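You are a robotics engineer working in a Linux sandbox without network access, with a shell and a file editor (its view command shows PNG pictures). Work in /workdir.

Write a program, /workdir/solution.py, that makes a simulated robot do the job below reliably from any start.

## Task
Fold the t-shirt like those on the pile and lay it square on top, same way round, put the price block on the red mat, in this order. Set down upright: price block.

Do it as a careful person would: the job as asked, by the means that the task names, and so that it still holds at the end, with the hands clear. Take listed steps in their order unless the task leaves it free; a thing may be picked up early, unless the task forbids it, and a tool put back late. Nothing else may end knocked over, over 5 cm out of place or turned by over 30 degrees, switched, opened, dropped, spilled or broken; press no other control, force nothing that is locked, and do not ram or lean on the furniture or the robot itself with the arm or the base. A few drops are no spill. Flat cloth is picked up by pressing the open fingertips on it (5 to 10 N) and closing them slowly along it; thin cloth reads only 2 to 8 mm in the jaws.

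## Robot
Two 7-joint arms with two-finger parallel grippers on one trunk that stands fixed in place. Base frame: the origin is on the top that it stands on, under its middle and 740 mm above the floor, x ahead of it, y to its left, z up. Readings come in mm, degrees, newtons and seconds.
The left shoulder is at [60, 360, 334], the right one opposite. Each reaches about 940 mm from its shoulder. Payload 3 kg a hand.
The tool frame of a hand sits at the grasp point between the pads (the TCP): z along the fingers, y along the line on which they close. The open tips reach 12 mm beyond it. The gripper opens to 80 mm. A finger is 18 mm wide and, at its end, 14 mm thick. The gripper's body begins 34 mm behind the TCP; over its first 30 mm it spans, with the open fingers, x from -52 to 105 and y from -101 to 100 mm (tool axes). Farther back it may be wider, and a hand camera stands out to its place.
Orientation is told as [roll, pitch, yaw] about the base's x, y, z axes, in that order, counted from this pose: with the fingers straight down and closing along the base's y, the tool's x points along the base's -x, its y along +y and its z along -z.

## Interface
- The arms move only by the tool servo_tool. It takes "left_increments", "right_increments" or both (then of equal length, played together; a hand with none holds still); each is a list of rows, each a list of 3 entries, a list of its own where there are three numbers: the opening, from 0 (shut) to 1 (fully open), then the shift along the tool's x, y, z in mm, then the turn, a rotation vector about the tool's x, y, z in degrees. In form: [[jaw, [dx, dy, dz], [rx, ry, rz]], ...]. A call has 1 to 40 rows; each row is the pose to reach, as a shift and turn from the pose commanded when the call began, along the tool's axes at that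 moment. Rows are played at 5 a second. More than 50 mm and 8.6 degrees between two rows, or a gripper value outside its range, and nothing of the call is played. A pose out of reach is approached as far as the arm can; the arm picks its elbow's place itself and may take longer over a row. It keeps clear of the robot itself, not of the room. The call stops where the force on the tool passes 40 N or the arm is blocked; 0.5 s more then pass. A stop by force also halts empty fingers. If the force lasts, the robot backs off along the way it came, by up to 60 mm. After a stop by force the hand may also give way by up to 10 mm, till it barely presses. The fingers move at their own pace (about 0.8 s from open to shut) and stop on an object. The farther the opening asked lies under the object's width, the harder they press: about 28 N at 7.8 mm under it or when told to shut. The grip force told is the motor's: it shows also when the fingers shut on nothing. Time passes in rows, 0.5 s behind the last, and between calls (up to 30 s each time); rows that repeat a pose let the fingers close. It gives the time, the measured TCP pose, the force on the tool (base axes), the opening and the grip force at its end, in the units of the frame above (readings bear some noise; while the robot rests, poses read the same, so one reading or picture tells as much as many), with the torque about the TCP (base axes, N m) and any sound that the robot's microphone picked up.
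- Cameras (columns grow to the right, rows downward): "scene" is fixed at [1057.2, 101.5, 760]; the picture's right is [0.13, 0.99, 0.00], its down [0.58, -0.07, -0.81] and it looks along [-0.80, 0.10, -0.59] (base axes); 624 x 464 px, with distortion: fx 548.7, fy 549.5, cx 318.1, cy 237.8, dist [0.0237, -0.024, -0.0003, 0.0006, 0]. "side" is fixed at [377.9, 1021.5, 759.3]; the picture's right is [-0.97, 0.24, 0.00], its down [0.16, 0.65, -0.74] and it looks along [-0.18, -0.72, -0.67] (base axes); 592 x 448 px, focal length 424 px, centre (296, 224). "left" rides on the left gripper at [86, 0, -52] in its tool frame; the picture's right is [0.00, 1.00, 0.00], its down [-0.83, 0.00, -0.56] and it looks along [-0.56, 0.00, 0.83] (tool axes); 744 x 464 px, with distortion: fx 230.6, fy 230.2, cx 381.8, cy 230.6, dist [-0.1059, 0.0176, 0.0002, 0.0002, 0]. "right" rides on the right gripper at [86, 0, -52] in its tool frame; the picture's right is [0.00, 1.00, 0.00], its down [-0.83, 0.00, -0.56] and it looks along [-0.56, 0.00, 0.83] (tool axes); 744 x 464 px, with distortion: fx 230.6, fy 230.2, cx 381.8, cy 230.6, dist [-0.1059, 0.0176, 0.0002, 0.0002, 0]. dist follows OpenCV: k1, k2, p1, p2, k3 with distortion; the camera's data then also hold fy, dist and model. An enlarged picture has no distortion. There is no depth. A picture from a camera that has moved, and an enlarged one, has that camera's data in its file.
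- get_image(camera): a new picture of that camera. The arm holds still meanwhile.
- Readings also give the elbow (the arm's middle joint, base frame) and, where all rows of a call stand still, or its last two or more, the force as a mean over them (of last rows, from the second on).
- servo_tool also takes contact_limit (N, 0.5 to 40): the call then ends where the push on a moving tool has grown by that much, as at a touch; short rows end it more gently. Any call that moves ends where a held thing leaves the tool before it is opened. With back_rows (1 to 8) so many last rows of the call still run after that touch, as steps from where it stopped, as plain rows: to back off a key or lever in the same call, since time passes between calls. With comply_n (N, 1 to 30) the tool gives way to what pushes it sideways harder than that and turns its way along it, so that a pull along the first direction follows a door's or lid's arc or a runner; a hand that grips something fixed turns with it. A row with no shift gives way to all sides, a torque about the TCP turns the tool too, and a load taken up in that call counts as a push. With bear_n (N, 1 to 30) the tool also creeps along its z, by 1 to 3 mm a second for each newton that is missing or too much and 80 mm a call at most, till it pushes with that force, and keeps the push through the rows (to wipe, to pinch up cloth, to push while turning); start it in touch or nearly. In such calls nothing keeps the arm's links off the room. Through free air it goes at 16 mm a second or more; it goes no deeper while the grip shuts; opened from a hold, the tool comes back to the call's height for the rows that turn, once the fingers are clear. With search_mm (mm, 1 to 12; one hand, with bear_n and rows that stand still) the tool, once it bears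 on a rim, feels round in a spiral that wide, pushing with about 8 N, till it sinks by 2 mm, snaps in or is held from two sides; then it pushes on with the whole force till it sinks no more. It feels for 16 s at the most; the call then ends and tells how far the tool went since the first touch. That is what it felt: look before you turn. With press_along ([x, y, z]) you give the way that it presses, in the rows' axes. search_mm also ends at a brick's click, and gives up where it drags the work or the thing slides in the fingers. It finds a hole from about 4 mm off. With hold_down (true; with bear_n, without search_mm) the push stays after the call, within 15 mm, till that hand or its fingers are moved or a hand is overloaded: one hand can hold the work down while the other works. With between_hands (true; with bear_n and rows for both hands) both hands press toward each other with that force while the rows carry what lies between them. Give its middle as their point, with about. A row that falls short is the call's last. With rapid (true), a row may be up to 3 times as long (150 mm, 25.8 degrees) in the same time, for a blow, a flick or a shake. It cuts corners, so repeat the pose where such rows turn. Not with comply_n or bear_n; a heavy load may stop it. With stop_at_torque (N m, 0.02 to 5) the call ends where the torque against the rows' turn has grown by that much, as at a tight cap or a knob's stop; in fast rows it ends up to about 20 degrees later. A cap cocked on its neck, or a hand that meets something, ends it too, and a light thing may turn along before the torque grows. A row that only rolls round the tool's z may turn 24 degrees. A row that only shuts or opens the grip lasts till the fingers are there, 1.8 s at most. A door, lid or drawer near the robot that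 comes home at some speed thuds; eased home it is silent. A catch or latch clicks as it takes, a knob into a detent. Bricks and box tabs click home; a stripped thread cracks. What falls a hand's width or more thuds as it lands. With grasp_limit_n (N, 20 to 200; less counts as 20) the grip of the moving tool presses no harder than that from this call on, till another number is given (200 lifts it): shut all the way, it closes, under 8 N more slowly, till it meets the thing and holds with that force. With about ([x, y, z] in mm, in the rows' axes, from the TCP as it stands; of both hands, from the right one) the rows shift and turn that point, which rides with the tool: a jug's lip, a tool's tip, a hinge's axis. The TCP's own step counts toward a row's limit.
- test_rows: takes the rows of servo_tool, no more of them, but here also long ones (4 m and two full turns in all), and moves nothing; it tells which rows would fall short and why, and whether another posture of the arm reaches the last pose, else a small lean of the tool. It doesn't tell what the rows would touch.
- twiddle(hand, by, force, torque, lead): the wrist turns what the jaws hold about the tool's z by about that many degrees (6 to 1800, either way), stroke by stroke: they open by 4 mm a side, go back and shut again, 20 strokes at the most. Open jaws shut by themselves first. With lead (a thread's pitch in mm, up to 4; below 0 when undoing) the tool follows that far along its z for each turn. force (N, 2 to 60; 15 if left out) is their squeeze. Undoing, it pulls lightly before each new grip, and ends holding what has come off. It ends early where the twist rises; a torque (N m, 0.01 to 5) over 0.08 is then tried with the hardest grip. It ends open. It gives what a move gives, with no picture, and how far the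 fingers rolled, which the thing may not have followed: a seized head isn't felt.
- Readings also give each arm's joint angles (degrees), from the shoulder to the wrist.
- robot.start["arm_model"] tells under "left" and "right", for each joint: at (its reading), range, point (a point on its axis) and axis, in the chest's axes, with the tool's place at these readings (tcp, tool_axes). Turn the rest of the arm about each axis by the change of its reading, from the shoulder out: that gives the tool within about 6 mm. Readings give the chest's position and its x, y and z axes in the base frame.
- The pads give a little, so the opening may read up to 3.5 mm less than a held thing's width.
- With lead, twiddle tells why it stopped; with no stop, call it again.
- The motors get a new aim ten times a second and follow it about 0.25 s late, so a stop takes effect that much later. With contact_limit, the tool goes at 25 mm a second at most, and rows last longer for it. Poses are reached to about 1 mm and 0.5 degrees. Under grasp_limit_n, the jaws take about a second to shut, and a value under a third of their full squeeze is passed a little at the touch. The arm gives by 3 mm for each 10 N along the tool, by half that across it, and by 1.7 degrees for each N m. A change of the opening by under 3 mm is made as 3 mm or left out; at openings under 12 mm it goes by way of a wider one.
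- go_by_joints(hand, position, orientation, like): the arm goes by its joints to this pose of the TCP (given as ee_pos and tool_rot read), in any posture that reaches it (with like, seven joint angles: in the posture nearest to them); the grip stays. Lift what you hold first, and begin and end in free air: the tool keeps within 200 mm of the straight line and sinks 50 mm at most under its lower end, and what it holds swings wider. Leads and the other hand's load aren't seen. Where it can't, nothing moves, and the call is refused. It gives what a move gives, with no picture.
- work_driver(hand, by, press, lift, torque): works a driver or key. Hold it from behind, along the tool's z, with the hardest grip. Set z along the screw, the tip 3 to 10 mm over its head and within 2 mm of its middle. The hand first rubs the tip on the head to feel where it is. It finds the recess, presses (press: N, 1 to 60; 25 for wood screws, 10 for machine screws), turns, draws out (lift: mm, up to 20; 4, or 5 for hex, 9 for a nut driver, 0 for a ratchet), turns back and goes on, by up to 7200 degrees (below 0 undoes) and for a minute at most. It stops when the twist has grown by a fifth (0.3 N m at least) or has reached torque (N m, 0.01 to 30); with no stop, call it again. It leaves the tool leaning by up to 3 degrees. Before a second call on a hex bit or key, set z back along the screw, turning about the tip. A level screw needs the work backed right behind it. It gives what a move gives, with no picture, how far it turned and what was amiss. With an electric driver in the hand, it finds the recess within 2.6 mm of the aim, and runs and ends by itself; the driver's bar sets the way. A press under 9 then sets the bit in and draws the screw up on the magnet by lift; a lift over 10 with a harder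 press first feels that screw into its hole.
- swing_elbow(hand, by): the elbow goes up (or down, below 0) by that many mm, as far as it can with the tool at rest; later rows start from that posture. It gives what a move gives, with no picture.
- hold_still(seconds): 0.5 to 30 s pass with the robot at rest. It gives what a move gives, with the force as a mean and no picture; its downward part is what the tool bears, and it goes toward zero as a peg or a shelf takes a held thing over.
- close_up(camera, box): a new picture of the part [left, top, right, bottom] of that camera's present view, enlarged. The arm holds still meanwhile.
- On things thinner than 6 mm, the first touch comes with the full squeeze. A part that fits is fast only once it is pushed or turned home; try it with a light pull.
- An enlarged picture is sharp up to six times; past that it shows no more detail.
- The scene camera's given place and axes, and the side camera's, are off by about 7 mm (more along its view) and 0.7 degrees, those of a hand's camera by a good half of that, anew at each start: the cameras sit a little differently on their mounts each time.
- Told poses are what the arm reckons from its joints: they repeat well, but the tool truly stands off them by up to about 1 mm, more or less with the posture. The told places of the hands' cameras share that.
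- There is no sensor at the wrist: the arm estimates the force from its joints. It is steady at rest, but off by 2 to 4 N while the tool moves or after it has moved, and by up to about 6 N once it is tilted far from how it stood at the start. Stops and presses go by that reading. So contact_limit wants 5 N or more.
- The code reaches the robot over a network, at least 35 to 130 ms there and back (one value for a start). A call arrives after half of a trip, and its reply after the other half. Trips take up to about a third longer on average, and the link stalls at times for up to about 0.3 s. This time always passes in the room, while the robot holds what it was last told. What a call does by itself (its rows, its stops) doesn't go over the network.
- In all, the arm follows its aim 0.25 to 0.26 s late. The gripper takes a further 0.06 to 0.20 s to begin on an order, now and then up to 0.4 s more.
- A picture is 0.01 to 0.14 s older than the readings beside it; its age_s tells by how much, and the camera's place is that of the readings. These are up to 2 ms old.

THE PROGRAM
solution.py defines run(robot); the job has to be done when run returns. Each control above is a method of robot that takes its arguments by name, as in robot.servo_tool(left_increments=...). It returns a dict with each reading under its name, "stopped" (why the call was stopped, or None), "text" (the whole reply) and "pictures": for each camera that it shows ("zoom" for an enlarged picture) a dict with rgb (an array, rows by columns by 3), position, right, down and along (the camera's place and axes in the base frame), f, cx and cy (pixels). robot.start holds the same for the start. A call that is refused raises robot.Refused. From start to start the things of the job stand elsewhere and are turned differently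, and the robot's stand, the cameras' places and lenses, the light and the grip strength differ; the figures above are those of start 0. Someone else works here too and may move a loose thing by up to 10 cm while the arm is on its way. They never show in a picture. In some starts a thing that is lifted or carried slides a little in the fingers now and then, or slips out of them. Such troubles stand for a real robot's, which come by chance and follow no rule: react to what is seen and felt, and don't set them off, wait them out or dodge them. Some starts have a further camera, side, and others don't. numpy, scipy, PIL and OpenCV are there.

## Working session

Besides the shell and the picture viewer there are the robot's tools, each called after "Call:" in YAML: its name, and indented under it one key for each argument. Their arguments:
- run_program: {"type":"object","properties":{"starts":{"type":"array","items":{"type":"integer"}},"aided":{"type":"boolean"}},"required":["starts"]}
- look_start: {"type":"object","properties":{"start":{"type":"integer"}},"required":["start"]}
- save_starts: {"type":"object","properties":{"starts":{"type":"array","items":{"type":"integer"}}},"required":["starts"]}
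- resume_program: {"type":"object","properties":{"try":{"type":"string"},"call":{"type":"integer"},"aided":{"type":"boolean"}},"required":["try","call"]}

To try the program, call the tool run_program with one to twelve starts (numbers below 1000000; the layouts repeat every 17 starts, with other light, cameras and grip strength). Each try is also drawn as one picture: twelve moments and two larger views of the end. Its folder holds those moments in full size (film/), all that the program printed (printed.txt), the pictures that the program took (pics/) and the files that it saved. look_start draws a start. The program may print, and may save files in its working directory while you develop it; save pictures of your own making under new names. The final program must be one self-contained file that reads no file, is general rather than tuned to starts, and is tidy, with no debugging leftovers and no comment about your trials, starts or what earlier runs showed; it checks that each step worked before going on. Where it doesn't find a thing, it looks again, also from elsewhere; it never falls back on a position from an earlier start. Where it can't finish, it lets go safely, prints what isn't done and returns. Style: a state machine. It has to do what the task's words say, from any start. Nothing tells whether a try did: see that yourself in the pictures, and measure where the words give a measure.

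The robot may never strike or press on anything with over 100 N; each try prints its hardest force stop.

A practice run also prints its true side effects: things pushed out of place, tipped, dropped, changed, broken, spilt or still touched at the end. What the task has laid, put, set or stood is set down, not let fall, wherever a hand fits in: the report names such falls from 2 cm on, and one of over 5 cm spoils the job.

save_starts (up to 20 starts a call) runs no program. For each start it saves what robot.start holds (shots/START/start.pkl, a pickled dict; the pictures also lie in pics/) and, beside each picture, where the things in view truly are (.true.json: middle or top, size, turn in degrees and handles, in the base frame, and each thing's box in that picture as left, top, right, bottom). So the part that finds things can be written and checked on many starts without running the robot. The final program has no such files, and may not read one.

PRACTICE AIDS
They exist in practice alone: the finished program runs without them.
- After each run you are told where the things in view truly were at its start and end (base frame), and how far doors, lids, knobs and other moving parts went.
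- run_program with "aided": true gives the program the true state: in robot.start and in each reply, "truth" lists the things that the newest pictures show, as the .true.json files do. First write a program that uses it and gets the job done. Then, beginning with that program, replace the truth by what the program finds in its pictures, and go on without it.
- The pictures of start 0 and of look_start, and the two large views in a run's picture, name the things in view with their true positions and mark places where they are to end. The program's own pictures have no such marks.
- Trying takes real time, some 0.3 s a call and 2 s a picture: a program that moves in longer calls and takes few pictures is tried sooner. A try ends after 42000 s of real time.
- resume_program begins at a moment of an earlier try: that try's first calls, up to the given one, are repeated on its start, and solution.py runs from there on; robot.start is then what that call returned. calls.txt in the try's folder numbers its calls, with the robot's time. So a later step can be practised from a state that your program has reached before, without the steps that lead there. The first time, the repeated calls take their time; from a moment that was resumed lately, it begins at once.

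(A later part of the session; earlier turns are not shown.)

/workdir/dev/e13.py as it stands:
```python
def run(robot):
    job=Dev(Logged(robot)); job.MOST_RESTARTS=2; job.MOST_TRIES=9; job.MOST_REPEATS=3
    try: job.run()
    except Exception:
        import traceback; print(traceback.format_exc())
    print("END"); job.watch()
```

```bash
cd /workdir && wc -l src/*.py dev/e13.py dev/devtools.py && ls runs | tail -10 && cat src/00_head.py src/10_arm.py
```

```text
   80 src/00_head.py
  151 src/10_arm.py
  271 src/20_body.py
  109 src/30_picture.py
  251 src/40_find.py
   42 src/45_slab.py
  422 src/50_job.py
  268 src/60_pile.py
    6 dev/e13.py
   66 dev/devtools.py
 1666 total
029_start8
030_start8
031_start0
031_start1
031_start2
031_start3
031_start4
031_start5
031_start7
031_start8
"""Fold a crumpled t-shirt, lay it on the pile, then put the price block on the red mat.

Lengths are in mm and angles in degrees, in the robot's base frame, unless said otherwise.
"""
import collections
import itertools

import cv2
import numpy as np
from scipy import ndimage, optimize
from scipy.spatial.transform import Rotation

HANDS = ("left", "right")
SIDE = {"left": 1, "right": -1}
OTHER = {"left": "right", "right": "left"}
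UP = np.array([0.0, 0.0, 1.0])
POINTING_DOWN = np.diag([-1.0, 1.0, -1.0])
FINGERTIP = 12.0

SHIRT_WIDTH, SHIRT_LENGTH = 315.0, 425.0
FOLDED_WIDTH, FOLDED_LENGTH = 189.0, 229.0
TABLE_SIDES = (-730.0, 900.0)
BLOCK_SIZE = (56.0, 28.0, 36.0)
MAT_SIZE = (100.0, 70.0, 3.0)


class Setback(Exception):
    """A step did not work out; the state machine decides how to go on."""


class Missed(Setback):
    """A grip took nothing, and all lies as it did."""


def unit(v):
    v = np.asarray(v, float)
    return v / (np.linalg.norm(v) + 1e-12)


def heading(v):
    return float(np.degrees(np.arctan2(v[1], v[0])))


def direction(angle):
    return np.array([np.cos(np.radians(angle)), np.sin(np.radians(angle))])


def leftward(v):
    return np.array([-v[1], v[0]])


def wrap(angle, period=360.0):
    return (angle + period / 2) % period - period / 2


def at(xy, z):
    return np.array([xy[0], xy[1], z], float)


def turn(axis, angle):
    return Rotation.from_rotvec(unit(axis) * np.radians(angle)).as_matrix()


def tool(yaw, pitch=0.0, roll=0.0):
    """Tool axes. The camera faces `yaw`; a positive pitch swings the fingers back, toward its mount."""
    return Rotation.from_euler("xyz", [roll, pitch, yaw], degrees=True).as_matrix() @ POINTING_DOWN


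def jaws_along_x(side, tilt=0.0, swing=0.0, yaw=0.0):
    """Tool axes that close along x, with the camera mounted on `side` (+1 is left).

    `tilt` turns the fingers toward the robot, `swing` turns them to the left between the pads.
    """
    return turn(UP, yaw) @ turn([0, 1, 0], tilt) @ turn([1, 0, 0], swing) @ tool(-90 * side)


def tool_angles(axes):
    return Rotation.from_matrix(axes @ POINTING_DOWN).as_euler("xyz", degrees=True)


# ---------------------------------------------------------------------------- arm model

class Arm:
    """Kinematics and a sphere model of one arm; all methods take a batch of postures."""

    def __init__(self, model, chest, chest_axes):
        frame = np.array(chest_axes, float).T
        self.zero = np.array(model["at"], float)
        self.low, self.high = np.array(model["range"], float).T
        self.points = np.array(model["point"]) @ frame.T + chest
        self.axes = np.array([unit(a) for a in model["axis"]]) @ frame.T
        self.tcp = frame @ model["tcp"] + chest
        self.tool_axes = Rotation.from_matrix(frame @ np.array(model["tool_axes"]).T).as_matrix()
        self.cross = np.array([np.cross(np.eye(3), a) for a in self.axes])
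        self.base = self.points[0, :2]
        self._place_spheres()

    def _place_spheres(self):
        p, a = self.points, self.axes
        upper = p[2] - p[1]
        fore = a[4] * ((p[4] - p[3]) @ a[4])

        def in_tool(x, y, z):
            return self.tcp + self.tool_axes @ [x, y, z]

        spheres = [(0, at(self.base, 60), 76), (0, at(self.base - [55, 0], 20), 88), (0, at(self.base, 140), 66),
                   (1, at(self.base, 220), 72), (1, p[1] + 55 * a[1], 68), (1, p[1] - 55 * a[1], 68),
                   (2, p[1] + 0.35 * upper, 68), (2, p[1] + 0.6 * upper, 60), (3, p[1] + 0.85 * upper, 62),
                   (3, p[3] + 48 * a[3], 60), (3, p[3] - 48 * a[3], 60),
                   (4, p[4] - 0.85 * fore, 62), (4, p[4] - 0.65 * fore, 58), (5, p[4] - 0.45 * fore, 66)]
        for s in (-1, 1):
            spheres += [(5, p[4] - 0.22 * fore + s * 45 * a[5], 48), (5, p[4] + s * 42 * a[5], 56)]
        spheres += [(6, in_tool(0, 0, -245), 50), (6, in_tool(0, 0, -190), 50), (7, in_tool(0, 0, -130), 62)]
        self.first_hand_sphere = len(spheres)
        spheres += [(7, in_tool(0, y, -66), 34) for y in (-78, -40, 0, 40, 78)]
        spheres += [(7, in_tool(-35, 0, -55), 22), (7, in_tool(50, 0, -62), 18), (7, in_tool(88, 0, -54), 20),
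                    (7, in_tool(0, 0, -18), 17)]
        self.link = np.array([s[0] for s in spheres])
        self.centres = np.array([s[1] for s in spheres])
        self.radii = np.array([s[2] for s in spheres], float)

    def _links(self, q):
        angle = np.radians(q - self.zero)[:, :, None, None]
        spin = np.eye(3) + np.sin(angle) * self.cross + (1 - np.cos(angle)) * (self.cross @ self.cross)
        shift = self.points - np.einsum("njab,jb->nja", spin, self.points)
        rot, pos = np.empty((len(q), 8, 3, 3)), np.zeros((len(q), 8, 3))
        rot[:, 0] = np.eye(3)
        for j in range(7):
            pos[:, j + 1] = pos[:, j] + np.einsum("nab,nb->na", rot[:, j], shift[:, j])
            rot[:, j + 1] = rot[:, j] @ spin[:, j]
        return rot, pos

    def pose(self, q):
        rot, pos = self._links(q)
        return rot[:, 7] @ self.tcp + pos[:, 7], rot[:, 7] @ self.tool_axes

    def spheres(self, q):
        rot, pos = self._links(q)
        return np.einsum("nsab,sb->nsa", rot[:, self.link], self.centres) + pos[:, self.link]

    def step(self, q, position, axes, limit=25.0):
        """One least-squares step toward a pose, as the servo takes it; also gives the miss before it."""
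        rot, pos = self._links(q)
        tcp = rot[:, 7] @ self.tcp + pos[:, 7]
        joint_axes = np.einsum("njab,jb->nja", rot[:, :7], self.axes)
        joint_points = np.einsum("njab,jb->nja", rot[:, :7], self.points) + pos[:, :7]
        jac = np.concatenate([np.cross(joint_axes, tcp[:, None] - joint_points) / 300, joint_axes], 2)
        twist = Rotation.from_matrix(axes @ (rot[:, 7] @ self.tool_axes).transpose(0, 2, 1)).as_rotvec()
        error = np.concatenate([(position - tcp) / 300, twist], 1)
        gram = jac.transpose(0, 2, 1) @ jac + 1e-4 * np.eye(6)
        dq = np.degrees(jac @ np.linalg.solve(gram, error[:, :, None]))[:, :, 0]
        dq *= np.minimum(1, limit / (np.abs(dq).max(1, keepdims=True) + 1e-9))
        return np.clip(q + dq, self.low, self.high), 300 * np.linalg.norm(error, axis=1)

    def seeds(self, position):
        """Postures from which to search for a pose: the elbow up, and swung to either side."""
        sign = np.sign(self.axes[0, 2])
        bearing = sign * heading(position[:2] - self.base)
        return np.array([[bearing + swing, -15, -swing, 135, wrist, 55, -45] for swing, wrist in
                         ((0, 0), (-30, 0), (30, 0), (-60, 0), (60, 0), (-30, 70), (30, -70))], float)

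    def solve(self, q, position, axes):
        """Postures that reach the poses, found from the postures q, and by how much they miss."""
        q = np.clip(q, self.low, self.high)
        now = self.pose(q)[1]
        local = now.transpose(0, 2, 1) @ axes
        roll = np.degrees(np.arctan2(local[:, 1, 0] - local[:, 0, 1], local[:, 0, 0] + local[:, 1, 1]))
        middle = (self.low[6] + self.high[6]) / 2
        q[:, 6] = middle + wrap(q[:, 6] + roll * np.sign(self.axes[6] @ self.tool_axes[:, 2]) - middle)
        for _ in range(14):
            q, miss = self.step(q, position, axes)
        return q, miss

    def follow(self, q, positions, axes):
        """Postures along paths of poses (batch by row), and the worst miss on each."""
        postures = []
        for k in range(positions.shape[1]):
            q, _ = self.step(q, positions[:, k], axes[:, k])
            q, _ = self.step(q, positions[:, k], axes[:, k])
            postures.append(q)
        postures = np.stack(postures, 1)
        reached = self.pose(postures.reshape(-1, 7))[0].reshape(positions.shape)
        return postures, np.linalg.norm(reached - positions, axis=2).max(1)


def distances(a, b):
    """Between all points of two sets, for a batch of such pairs."""
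    square = (a ** 2).sum(2)[:, :, None] + (b ** 2).sum(2)[:, None] - 2 * a @ b.transpose(0, 2, 1)
    return np.sqrt(np.maximum(square, 0))


class Room:
    """Clearances of the arms from themselves, the trunk, the walls, the table and the pile."""

    TRUNK = np.array([[0, 0, 15, 46], [25, 0, 80, 32], [-20, 0, 80, 36], [-75, 0, 80, 36]]
                     + [[-0.22 * z, 0, z, 22] for z in range(120, 1000, 40)], float)

    def __init__(self, arms):
        self.arms = arms
        self.back_wall = -200.0
        self.side_walls = [TABLE_SIDES[0], 1100.0]
        self.pile, self.pile_top = None, 0.0
        self.front_edge = np.inf

    def clearance(self, hand, q):
        """Least free distance of each posture; near a joint's limit, a degree counts as 3 mm."""
        arm = self.arms[hand]
        centres, radii = arm.spheres(q), arm.radii
        moving, wrist = arm.link >= 2, arm.link >= 5
        c, r = centres[:, moving], radii[moving]
        gaps = [(distances(c, self.TRUNK[None, :, :3]) - r[:, None] - self.TRUNK[:, 3]).min((1, 2)),
                (c[:, :, 0] - r).min(1) - self.back_wall,
                (c[:, :, 1] - r).min(1) - self.side_walls[0],
                self.side_walls[1] - (c[:, :, 1] + r).max(1),
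                3 * (np.hypot(np.maximum(c[:, :-1, 0] - self.front_edge, 0), np.maximum(c[:, :-1, 2], 0)) - r[:-1]).min(1),
                3 * np.minimum(q - arm.low, arm.high - q).min(1)]
        foot = arm.link <= 1
        gaps.append((distances(centres[:, wrist], centres[:, foot]) - radii[wrist, None] - radii[foot]).min((1, 2)))
        if self.pile is not None:
            outside = np.dstack([np.abs(self.pile.local(c[:, :, :2])) - [FOLDED_LENGTH / 2, FOLDED_WIDTH / 2],
                                 c[:, :, 2] - self.pile_top])
            gaps.append(2 * (np.linalg.norm(np.maximum(outside, 0), axis=2) - r).min(1))
        return np.min(gaps, 0)

    def between(self, q):
        """Least free distance between the two arms, beyond the margin that the robot itself keeps."""
        left, right = self.arms["left"], self.arms["right"]
        a, b = left.spheres(q["left"]), right.spheres(q["right"])
        return (distances(a, b) - left.radii[:, None] - right.radii).min((1, 2)) - 20
```

```bash
cd /workdir && cat src/50_job.py
```

```text
# ---------------------------------------------------------------------------- the job

class Job:
    """The state machine. Each state is a method that does one step, checks it and names the next state."""

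    PINCH_FORCE = 7.0
    CREASE = 85.0

    def __init__(self, robot):
        self.body = Body(robot)
        self.grey, self.misalignment = {}, {}
        self.edge = self.pile = self.mat = self.tray = None
        self.shirt_place, self.block_place = np.array([280.0, 0.0]), None
        self.holder, self.swaps, self.hanging, self.layings = None, 0, 0.0, 0
        self.layout = self.packet = None
        self.tries, self.repeats = collections.Counter(), 0
        self.undone = ["fold the t-shirt", "lay it square on the pile", "put the price block on the red mat"]

    # ------------------------------------------------------------------------ looking

    def picture(self, camera):
        picture = Picture(self.body.call("get_image", camera=camera)["pictures"][camera], self.grey.get(camera))
        picture.position -= self.misalignment.get(camera, np.zeros(2)) @ picture.frame[:2]
        self.grey[camera] = picture.grey
        return picture

    def look_down(self, xy, height=490.0, yaws=(0, 45, -45, 90, -90)):
        """A picture from a hand's camera that looks straight down on a place."""
        hand = "left" if xy[1] > -230 else "right"
        options = [[Way(at(xy + 42 * direction(yaw), height - 91), tool(yaw, 34))] for yaw in yaws]
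        self.body.begin(self.body.plan({hand: options}, {hand: [0.4 * abs(yaw) for yaw in yaws]}))
        if self.body.jaw[hand] < 1:
            self.body.move({hand: [Way(jaw=1.0, rows=2)]})
        return self.picture(hand)

    def search(self, name, finder, near=None, height=490.0):
        """Looks for a thing where it was last seen, then all along the table."""
        places = [np.array([300.0, y]) for y in (620, 0, -400, 330)]
        for place in ([] if near is None else [near]) + places:
            found = finder(self.look_down(place, height if place is near else 490.0))
            if found is not None and np.linalg.norm(self.within_view(found.centre) - place) > 0.3 * height:
                found = finder(self.look_down(self.within_view(found.centre), height))
            if found is not None:
                return found
        raise Setback("the %s was not found" % name)

    @staticmethod
    def within_view(xy):
        return np.array([max(xy[0], 170.0), xy[1]])

    def see_shirt(self, z=4.0, on_tray=False):
        slabs = [self.pile] + ([] if on_tray or self.tray is None else [self.tray])
        shirt = self.search("shirt", lambda picture: find_shirt(picture, self.edge, slabs, z), self.shirt_place)
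        self.shirt_place = np.array([np.clip(shirt.centre[0], 260, 400), shirt.centre[1]])
        return shirt

    def see_slab(self, near, base):
        return self.search("pile's top shirt", lambda picture: find_slab(picture, self.edge, base, near),
                           self.within_view(near + [50, 0]))

    # ------------------------------------------------------------------------ gripping

    def shut(self, hands, slowly=False, **options):
        """Shuts the grippers and checks that each has something in it."""
        for _ in range(4):
            ways = {hand: [Way(jaw=self.body.jaw[hand] / 2 * slowly), Way(jaw=0, rows=1 if slowly else 2)] for hand in hands}
            if self.body.move(ways, may_stop=True, **options) and min(map(self.body.grip, hands)) > 2.5:
                break
        if not all(map(self.body.holds, hands)):
            raise Missed("the fingers shut on nothing")

    def pinch(self, plan, opening=0.4, lift=14):
        """Begins a plan whose second waypoint lies just above flat cloth, and pinches the cloth up there."""
        self.body.begin(plan)
        self.body.move({hand: [Way(ways[1].position + 20 * UP, jaw=opening), Way(ways[1].position, step=20)]
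                        for hand, ways in plan.ways.items()})
        self.body.move({hand: [Way(rows=5)] for hand in plan.ways}, bear_n=self.PINCH_FORCE)
        self.shut(list(plan.ways), slowly=True, bear_n=self.PINCH_FORCE)
        self.carry({hand: [Way(self.body.position(hand) + lift * UP, step=14)] for hand in plan.ways}, Missed)

    def carry(self, ways, failure=Setback):
        """Moves hands that hold something, and checks that those that stay shut still hold it."""
        self.body.move(ways)
        if any(self.body.jaw[hand] == 0 and not self.body.holds(hand) for hand in ways):
            raise failure("it slipped out of the fingers")

    def let_go(self):
        """Lowers what the hands hold, opens them and draws them back."""
        body = self.body
        holding = [hand for hand in HANDS if body.holds(hand)]
        high = {hand: [Way([np.clip(body.position(hand)[0], 290, self.edge - 70), body.position(hand)[1], 170], step=30)]
                for hand in holding if body.position(hand)[2] > 190}
        if high:
            body.move(high, may_stop=True)
        if holding:
            body.move({hand: [Way(at(body.position(hand), min(body.position(hand)[2], 18 if body.gap(hand) > 20 else 45)))]
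                       for hand in holding}, may_stop=True, contact_limit=9)
        busy = [hand for hand in HANDS if body.jaw[hand] == 0 or body.position(hand)[2] < 130]
        if busy:
            body.move({hand: [Way(jaw=max(body.jaw[hand], body.gap(hand) / 80 + 0.3) if body.gap(hand) < 56 else 1.0, rows=3)]
                       for hand in busy}, may_stop=True)
            back = {hand: body.position(hand) - 50 * body.axes(hand)[:, 2] for hand in busy}
            body.move({hand: [Way(p, step=20), Way(at(p, max(p[2], 150)))] for hand, p in back.items()}, may_stop=True)
        self.holder = None

    # ------------------------------------------------------------------------ states: getting to know the table

    def survey(self):
        self.look_down(np.array([300.0, -400.0]))
        self.look_down(np.array([300.0, 330.0]))
        self.edge = self.body.room.front_edge = self.measure_front_edge()
        self.align_camera()
        self.pile = self.search("pile", lambda picture: find_slab(picture, self.edge, 2 * Slab.THICKNESS))
        return self.lift_sleeve

    def measure_front_edge(self):
        for y in (0.0, 300.0, -200.0):
            seen = find_front_edge(self.look_down(np.array([610.0, y]), 260))
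            if seen is not None:
                return self.feel_front_edge(seen, 250.0)
        raise Setback("the table's front edge was not found")

    def feel_front_edge(self, seen, y):
        """Touches the table's rim with the side of the shut fingers."""
        start = np.array([seen + 9 + 16, y, FINGERTIP - 14])
        self.body.room.front_edge = seen
        self.body.begin(self.body.plan({"left": [[Way(start + [10, 0, 90], tool(0))]]}))
        self.body.move({"left": [Way(jaw=0), Way(start, step=25), Way(rows=2)]})
        touched = not self.body.move({"left": [Way(start - [30, 0, 0], step=1.6)]}, may_stop=True, contact_limit=7)
        felt = self.body.position("left")[0] - 9
        print("edge seen", seen, "felt", felt, touched)
        self.body.move({"left": [Way(start), Way(start + [0, 0, 90], jaw=1.0)]})
        return felt if touched and abs(felt - seen) < 13 else seen

    def align_camera(self):
        """Finds the mat, and from two views of it half a turn apart, how the left camera sits on its mount."""
        def finder(picture):
            return find_mat(picture, self.edge)

        self.mat = self.search("red mat", finder)
        pictures = [self.look_down(self.mat.centre, yaws=[yaw]) for yaw in (90, -90)]
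        first, second = map(finder, pictures)
        if first and second:
            turned = pictures[0].frame[:2, :2] - pictures[1].frame[:2, :2]
            self.misalignment["left"] = np.linalg.solve(turned.T, first.centre - second.centre)
            self.mat.centre = (first.centre + second.centre) / 2

    # ------------------------------------------------------------------------ states: from the heap to a flat shirt

    @staticmethod
    def hanging_place(hand):
        return np.array([350.0, 140.0 * SIDE[hand], 690.0])

    def lift(self, hand, tip, outward, swaps):
        """Takes the shirt just inside a point of its outline and lets it hang from there."""
        spot, goal, options, costs = tip - 24 * outward, self.hanging_place(hand), [], []
        for yaw, pitch in itertools.product((0, 180, 25, -25, 155, -155, 45, -45, 135, -135), (0, 15, -15, 28, -28)):
            axes = tool(heading(outward) + yaw, pitch)
            touch = at(spot, 2.5 + 0.15 * abs(pitch)) - FINGERTIP * axes[:, 2]
            options.append([Way(touch + 85 * UP, axes), Way(touch + 16 * UP, jaw=0.5), Way(touch, step=8),
                            Way(at(spot + 0.3 * (goal[:2] - spot), 200)), Way(goal, tool(heading(outward) + yaw))])
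            costs.append(0.4 * abs(wrap(yaw, 180)) + 0.5 * abs(pitch))
        plan = self.body.plan({hand: options}, {hand: costs})
        self.body.begin(plan)
        self.body.move(plan.part(1, 3))
        self.shut([hand])
        self.holder, self.swaps, self.layout = hand, swaps, None
        self.carry(plan.part(3))
        return self.take_tip if self.tray is None else self.return_tray

    def lift_sleeve(self):
        """Takes the end that sticks out of the heap by itself, which is likeliest to be a sleeve."""
        return self.lift("right", *find_lobes(self.see_shirt(10.0))[0], 0)

    def start_over(self):
        """Takes up a shirt that lies wrong by a shoulder or sleeve, with the right and the left hand in turn."""
        shirt = self.see_shirt(8.0)
        hand, folded, printed = HANDS[self.tries[self.start_over] % 2], self.layout is not None, shirt.sun is not None
        wrong_way_up = printed and not folded and shirt.area > 0.75 * SHIRT_WIDTH * SHIRT_LENGTH
        outward = direction(SIDE[hand] * (-65 if wrong_way_up else 145 if folded and printed else 65))
        outline = shirt.outline[shirt.outline[:, 0] < self.edge - 12]
        swaps = 2 if folded else int(hand == "left" and not wrong_way_up)
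        return self.lift(hand, outline[np.argmax(outline @ outward)], outward, swaps)

    def see_tips(self, hand, backward=False):
        """Looks at the hanging shirt from three places with the free hand's camera."""
        side, holder = SIDE[hand], self.body.position(self.holder)
        places = [(215, 140, 35), (120, 215, 18), (0, 240, 0)][::-1 if backward else 1]
        ways = [Way(at(holder[:2] + [x, side * y], holder[2] - 420), tool(-side * (90 + a), -75), 1.0)
                for x, y, a in places]
        placed = [hand] if backward else []
        plan = self.body.plan({hand: [ways]}, placed=placed)
        if not placed:
            self.body.begin(plan)
        pictures = []
        for way in ways:
            if np.linalg.norm(way.position - self.body.position(hand)) > 10 or self.body.jaw[hand] < 1:
                self.body.move({hand: [way]})
            pictures.append(self.picture(hand))
        tips = find_hanging_tips(pictures, holder)
        if not tips:
            raise Setback("the hanging shirt was not seen")
        return tips

    def spin(self, hand, angle):
        """Turns a hanging shirt about the vertical, whichever way round the wrist allows."""
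        axes, angles = self.body.here(hand).axes, (angle, angle - 360 * np.sign(angle))
        options = [[Way(axes=turn(UP, a * k / 8) @ axes) for k in range(1, 9)] for a in angles]
        plan = self.body.plan({hand: options}, {hand: [0.05 * abs(a) for a in angles]}, placed=[hand])
        steps = int(abs(angles[plan.option[hand]]) / 20) + 1
        self.body.spin_by(hand, angles[plan.option[hand]], steps)

    def choose_tip(self, tips, axis):
        """Of the lowest tips, the sleeve: it hangs nearer the middle than the hem's corner, which curls out round it."""
        low = [tip for tip in tips if tip[2] < tips[0][2] + 30]
        outward = unit(np.mean(low, 0)[:2] - axis)
        return min(low, key=lambda tip: (tip[:2] - axis) @ (outward - SIDE[self.holder] * leftward(outward)))

    @staticmethod
    def free_side(tip, tips, axis):
        """The heading from which a tip can be reached past the others."""
        away = sum((unit((tip - other)[:2]) for other in tips if other is not tip), np.zeros(2))
        return heading(unit(away) + unit(tip[:2] - axis))

    def take_tip(self):
        """The free hand takes one of the hanging shirt's low tips."""
        hand = OTHER[self.holder]
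        side, axis = SIDE[hand], self.body.position(self.holder)[:2]
        tips = self.see_tips(hand)
        tip = self.choose_tip(tips, axis)
        free_side = self.free_side(tip, tips, axis)
        if abs(wrap(free_side - 75 * side)) > 30 and np.linalg.norm(tip[:2] - axis) + 40 * len(tips) > 80:
            self.spin(self.holder, wrap(75 * side - free_side))
            tips = self.see_tips(hand, backward=True)
            tip = self.choose_tip(tips, axis)
            free_side = self.free_side(tip, tips, axis)
        self.hanging = self.body.position(self.holder)[2] - tip[2]
        goal, options = tip + 14 * UP, []
        bearings = side * np.array([45, 60, 75, 90, 105])
        for bearing in bearings:
            axes = tool(bearing + 180, -80)
            options.append([Way(goal - 110 * axes[:, 2], axes, 0.8), Way(goal, step=25)])
        plan = self.body.plan({hand: options}, {hand: 0.4 * np.abs(wrap(bearings - free_side))}, placed=[hand])
        self.body.move(plan.ways)
        try:
            self.shut([hand])
        except Missed:
            self.body.move({hand: [Way(jaw=0.8, rows=2), plan.ways[hand][0]]})
            return self.take_tip
        return self.spread_hem

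    def hang_from(self, hand):
        """The other hand lets go, and this one lifts the shirt to where it hangs free."""
        free, axes = OTHER[hand], self.body.here(hand).axes
        self.body.move({free: [Way(jaw=1.0, rows=3), Way(self.body.position(free) + [0, 70 * SIDE[free], 40])]})
        twists = (0, 40, -40, 80, -80)
        options = [[Way(self.hanging_place(hand), tool(heading(axes[:, 1]) - 90 + twist))] for twist in twists]
        self.holder = hand
        self.carry(self.body.plan({hand: options}, {hand: 0.1 * np.abs(twists)}, placed=[hand]).ways)
        return self.take_tip

    def spread_hem(self):
        """Holds the shirt out and, if it hangs from both sleeves, drags it down so that the hem lies free."""
        near, far, half = 195.0, self.edge - 55, min(215.0, self.hanging / 2 - 30)
        shift, options, costs = 20 * SIDE[OTHER[self.holder]], {}, {}
        for hand, side in SIDE.items():
            upright = tool(heading(self.body.here(hand).axes[:, 1]) - 90)
            options[hand], costs[hand] = [], []
            for twist, tilt in itertools.product((0, -40, 40, -80, 80), (30, 45, 60)):
                def axes(share):
                    return turn([0, 1, 0], share * tilt) @ turn(UP, twist) @ upright
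                y, lift = half * side + shift, 0 if hand == self.holder else 24
                options[hand].append([
                    Way([340, y, 440 + lift], axes(0.4)), Way([near, y, 385 + lift], axes(1), step=35),
                    Way([near, y, 330 + lift], step=25), Way([near + 85, y, 250 + lift], step=25),
                    Way([near + 170, y, 168 + lift], axes(0.5), step=25), Way([far, y, 115], axes(0.3), step=25),
                    Way([far - 8, 0.92 * y, 55], axes(0.2), step=25), Way(jaw=0.6, rows=2), Way([far + 12, 0.92 * y, 170])])
                costs[hand].append(0.15 * abs(twist) + 0.1 * tilt)
        plan = self.body.plan(options, costs, placed=HANDS)
        self.body.move(plan.part(0, 1))
        holding = [hand for hand in HANDS if self.body.holds(hand)]
        if len(holding) < 2:
            if not holding:
                raise Setback("the shirt slipped out of the fingers")
            return self.hang_from(holding[0])
        self.watch()
        if self.swaps or not hangs_open(self.picture("scene"), np.array([340, shift, 440])):
            self.swaps = max(self.swaps - 1, 0)
            return self.hang_from(OTHER[self.holder])
        self.carry(plan.part(1))
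        self.holder, self.shirt_place, self.layings = None, np.array([300.0, 0.0]), 0
        return self.lay_flat

    def lay_flat(self):
        """Lifts the shirt by its hem corners and draws it over the front edge, toward the robot."""
        shirt = self.see_shirt()
        corners, straight = find_hem(shirt)
        print("hem", corners, straight, np.linalg.norm(corners[0] - corners[1]), shirt.area, shirt.sun and shirt.sun.area)
        if straight < 200 or not 245 < np.linalg.norm(corners[0] - corners[1]) < 345:
            raise Setback("the hem does not lie free")
        across = unit(corners[0] - corners[1])
        inward, yaw = -leftward(across), heading(across) - 90
        edge, options, costs = self.edge, {}, {}
        for (hand, side), corner in zip(SIDE.items(), corners):
            spot, y, end = corner - 22 * side * across + 22 * inward, 134 * side, edge - 338
            options[hand], costs[hand] = [], []
            for first, last in itertools.product((0, 8, 15, 22), (15, 25, 35)):
                options[hand].append([
                    Way(at(spot, 65), jaws_along_x(side, first, yaw=yaw)), Way(at(spot, 22 + 0.35 * first)),
                    Way([max(spot[0] + 60, edge - 140), (y + spot[1]) / 2, 170]),
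                    Way([edge - 80, y, 330], jaws_along_x(side)), Way([edge - 30, y, 470]), Way([edge + 60, y, 450]),
                    Way([edge + 60, y, 250]), Way([edge + 10, y, 80]),
                    Way([edge - 100, y, 45], jaws_along_x(side, last), step=35), Way([end, y, 22 + 0.4 * last], step=30),
                    Way(jaw=0.4, rows=3), Way([end + 10, y, 62], jaws_along_x(side, 40)), Way([end + 140, y, 130])])
                costs[hand].append(first + 0.2 * last)
        plan = self.body.plan(options, costs)
        self.pinch(plan)
        self.carry(plan.part(2, 6))
        self.carry(plan.part(6))
        self.shirt_place, self.layings = np.array([edge - 130, 0.0]), self.layings + 1
        return self.measure_shirt

    # ------------------------------------------------------------------------ states: folding

    def measure_shirt(self):
        shirt = self.see_shirt()
        layout = Layout(shirt)
        print("flat", layout.hem, heading(layout.along), layout.widths.min(), layout.widths.max(), layout.length)
        if shirt.sun is not None:
            raise Setback("the shirt lies with its print up")
        if layout.widths.min() < SHIRT_WIDTH - 40 or layout.length < SHIRT_LENGTH - 45:
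            if self.layings > 1:
                raise Setback("the shirt does not lie flat")
            return self.lay_flat
        self.layout = layout
        return self.fold_left_side

    def fold_left_side(self):
        self.fold_side("left")
        return self.fold_right_side

    def fold_right_side(self):
        self.fold_side("right")
        return self.fold_in_half

    def sleeve_spot(self, side):
        layout = self.layout
        stations = np.arange(280.0, min(335.0, self.edge - 40 - layout.hem[0]), 4.0)
        reach = ndimage.minimum_filter1d([layout.reach(side, along) for along in stations], 5)
        best = np.argmax(reach - 0.15 * np.abs(stations - 315))
        return stations[best], reach[best] - 16 - 5 * self.repeats

    def fold_side(self, own):
        """Two hands, one at the hem and one at the sleeve, turn a side over toward the middle."""
        layout, side = self.layout, SIDE[own]
        near = max(22.0, 105 - layout.hem[0]) + 10 * (self.repeats % 3)
        spots = {OTHER[own]: (near, layout.reach(side, near) - 14 - 3 * (self.repeats % 3)), own: self.sleeve_spot(side)}
        options, costs = {}, {}
        for hand, (along, out) in spots.items():
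            radius, options[hand], costs[hand] = out - self.CREASE, [], []
            for yaw, pitch, lean in itertools.product((0, 180), (0, -12, 12, -22, 22), (20, 0)):
                axes, spot = tool(heading(layout.along) + yaw, pitch), layout.point(along, side * out)
                ways = [Way(at(spot, 70), axes), Way(at(spot, 22))]
                for angle in range(30, 181, 30):
                    x, z = direction(angle)
                    leaning = turn(at(layout.along, 0), side * lean * max(-x, 0)) @ axes
                    tip = at(layout.point(along, side * (self.CREASE + radius * x)), 6 + 0.85 * radius * z + (8 + lean / 3) * (angle > 140))
                    ways.append(Way(tip - FINGERTIP * leaning[:, 2], leaning, step=20))
                end = ways[-1].position - at(15 * side * layout.across, 0)
                ways += [Way(jaw=0.4, rows=3), Way(end + 10 * UP, step=12), Way(end + at(10 * layout.along, 50), axes),
                         Way(end + at(90 * layout.along, 90))]
                options[hand].append(ways)
                costs[hand].append(0.3 * abs(pitch) - 0.5 * lean)
        plan = self.body.plan(options, costs)
        self.pinch(plan)
        self.carry(plan.part(2))

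    def fold_in_half(self):
        """Takes the shoulders where they overhang the front edge and folds them back onto the hem."""
        strip = Layout(self.see_shirt(8.0))
        print("strip", strip.hem, heading(strip.along), strip.length, *[np.array([strip.reach(s, a) for a in range(10, 400, 35)]) for s in (1, -1)])
        if max(strip.reach(side, along) for side in (1, -1) for along in range(0, 400, 10)) > FOLDED_WIDTH / 2 + 12:
            raise Setback("a side of the shirt is not turned in")
        edge, yaw = self.edge, heading(strip.along)
        crease, options, costs = edge + 12, {}, {}
        for hand, side in SIDE.items():
            gripped = (edge - strip.point(0, 68 * side)[0]) / strip.along[0]
            radius, end = gripped - 200, crease - (198 - (SHIRT_LENGTH + 5 - gripped))
            start = strip.point(gripped, 68 * side)
            shift = 68 * side * strip.across[0]
            options[hand], costs[hand] = [], []
            for last, swing in itertools.product((-25, -12, 0, 12), (0, 8, 16)):
                def way(x, z, tilt, **more):
                    axes = jaws_along_x(side, tilt, -side * swing, yaw)
                    return Way(at(start + (x - edge) * strip.along, z) - FINGERTIP * axes[:, 2], axes, **more)
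                ways = [way(edge + 45, 30, 62, jaw=1.0), way(edge + 2, 4, 62, step=15), way(edge + 40, 32, 50, step=20)]
                for angle, tilt, share in ((28, 35, 1.0), (55, 30, 0.96), (80, 25, 0.92), (105, 15, 0.88), (130, 10, 0.86)):
                    x, z = share * radius * direction(angle)
                    ways.append(way(crease + shift + x, 10 + z, min(tilt, last + 25) if angle > 100 else tilt, step=30))
                end_x = end + shift
                ways += [way(end_x + 18, 75, last, step=25), way(end_x, 32, last, step=15), Way(jaw=0.5, rows=3),
                         way(end_x - 22, 42, last, step=10), way(end_x - 22, 100, last), way(end_x + 50, 160, last)]
                options[hand].append(ways)
                costs[hand].append(0.3 * (last + 25) + 0.6 * swing)
        plan = self.body.plan(options, costs)
        self.body.begin(plan)
        self.body.move(plan.part(0, 2))
        self.shut(HANDS)
        self.carry(plan.part(2, 6))
        self.watch()
        self.carry(plan.part(6, 10))
        self.carry(plan.part(10))
        self.shirt_place = np.array([edge - 80, strip.point(400)[1]])
        return self.check_packet

    def check_packet(self):
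        packet = self.packet = Packet(self.see_shirt(12.0))
        print("packet", packet.centre, packet.angle, packet.length, packet.width, packet.sides, "full", 100 * packet.fullness, "sun", packet.sun, "F", packet.sun_to_fold)
        if not packet.is_neat(2 * self.tries[self.start_over] + 6 * (self.tray is not None)):
            raise Setback("the shirt is not folded neatly")
        self.undone = self.undone[-2:]
        return self.clear_front if self.tray is None else self.load_tray
```

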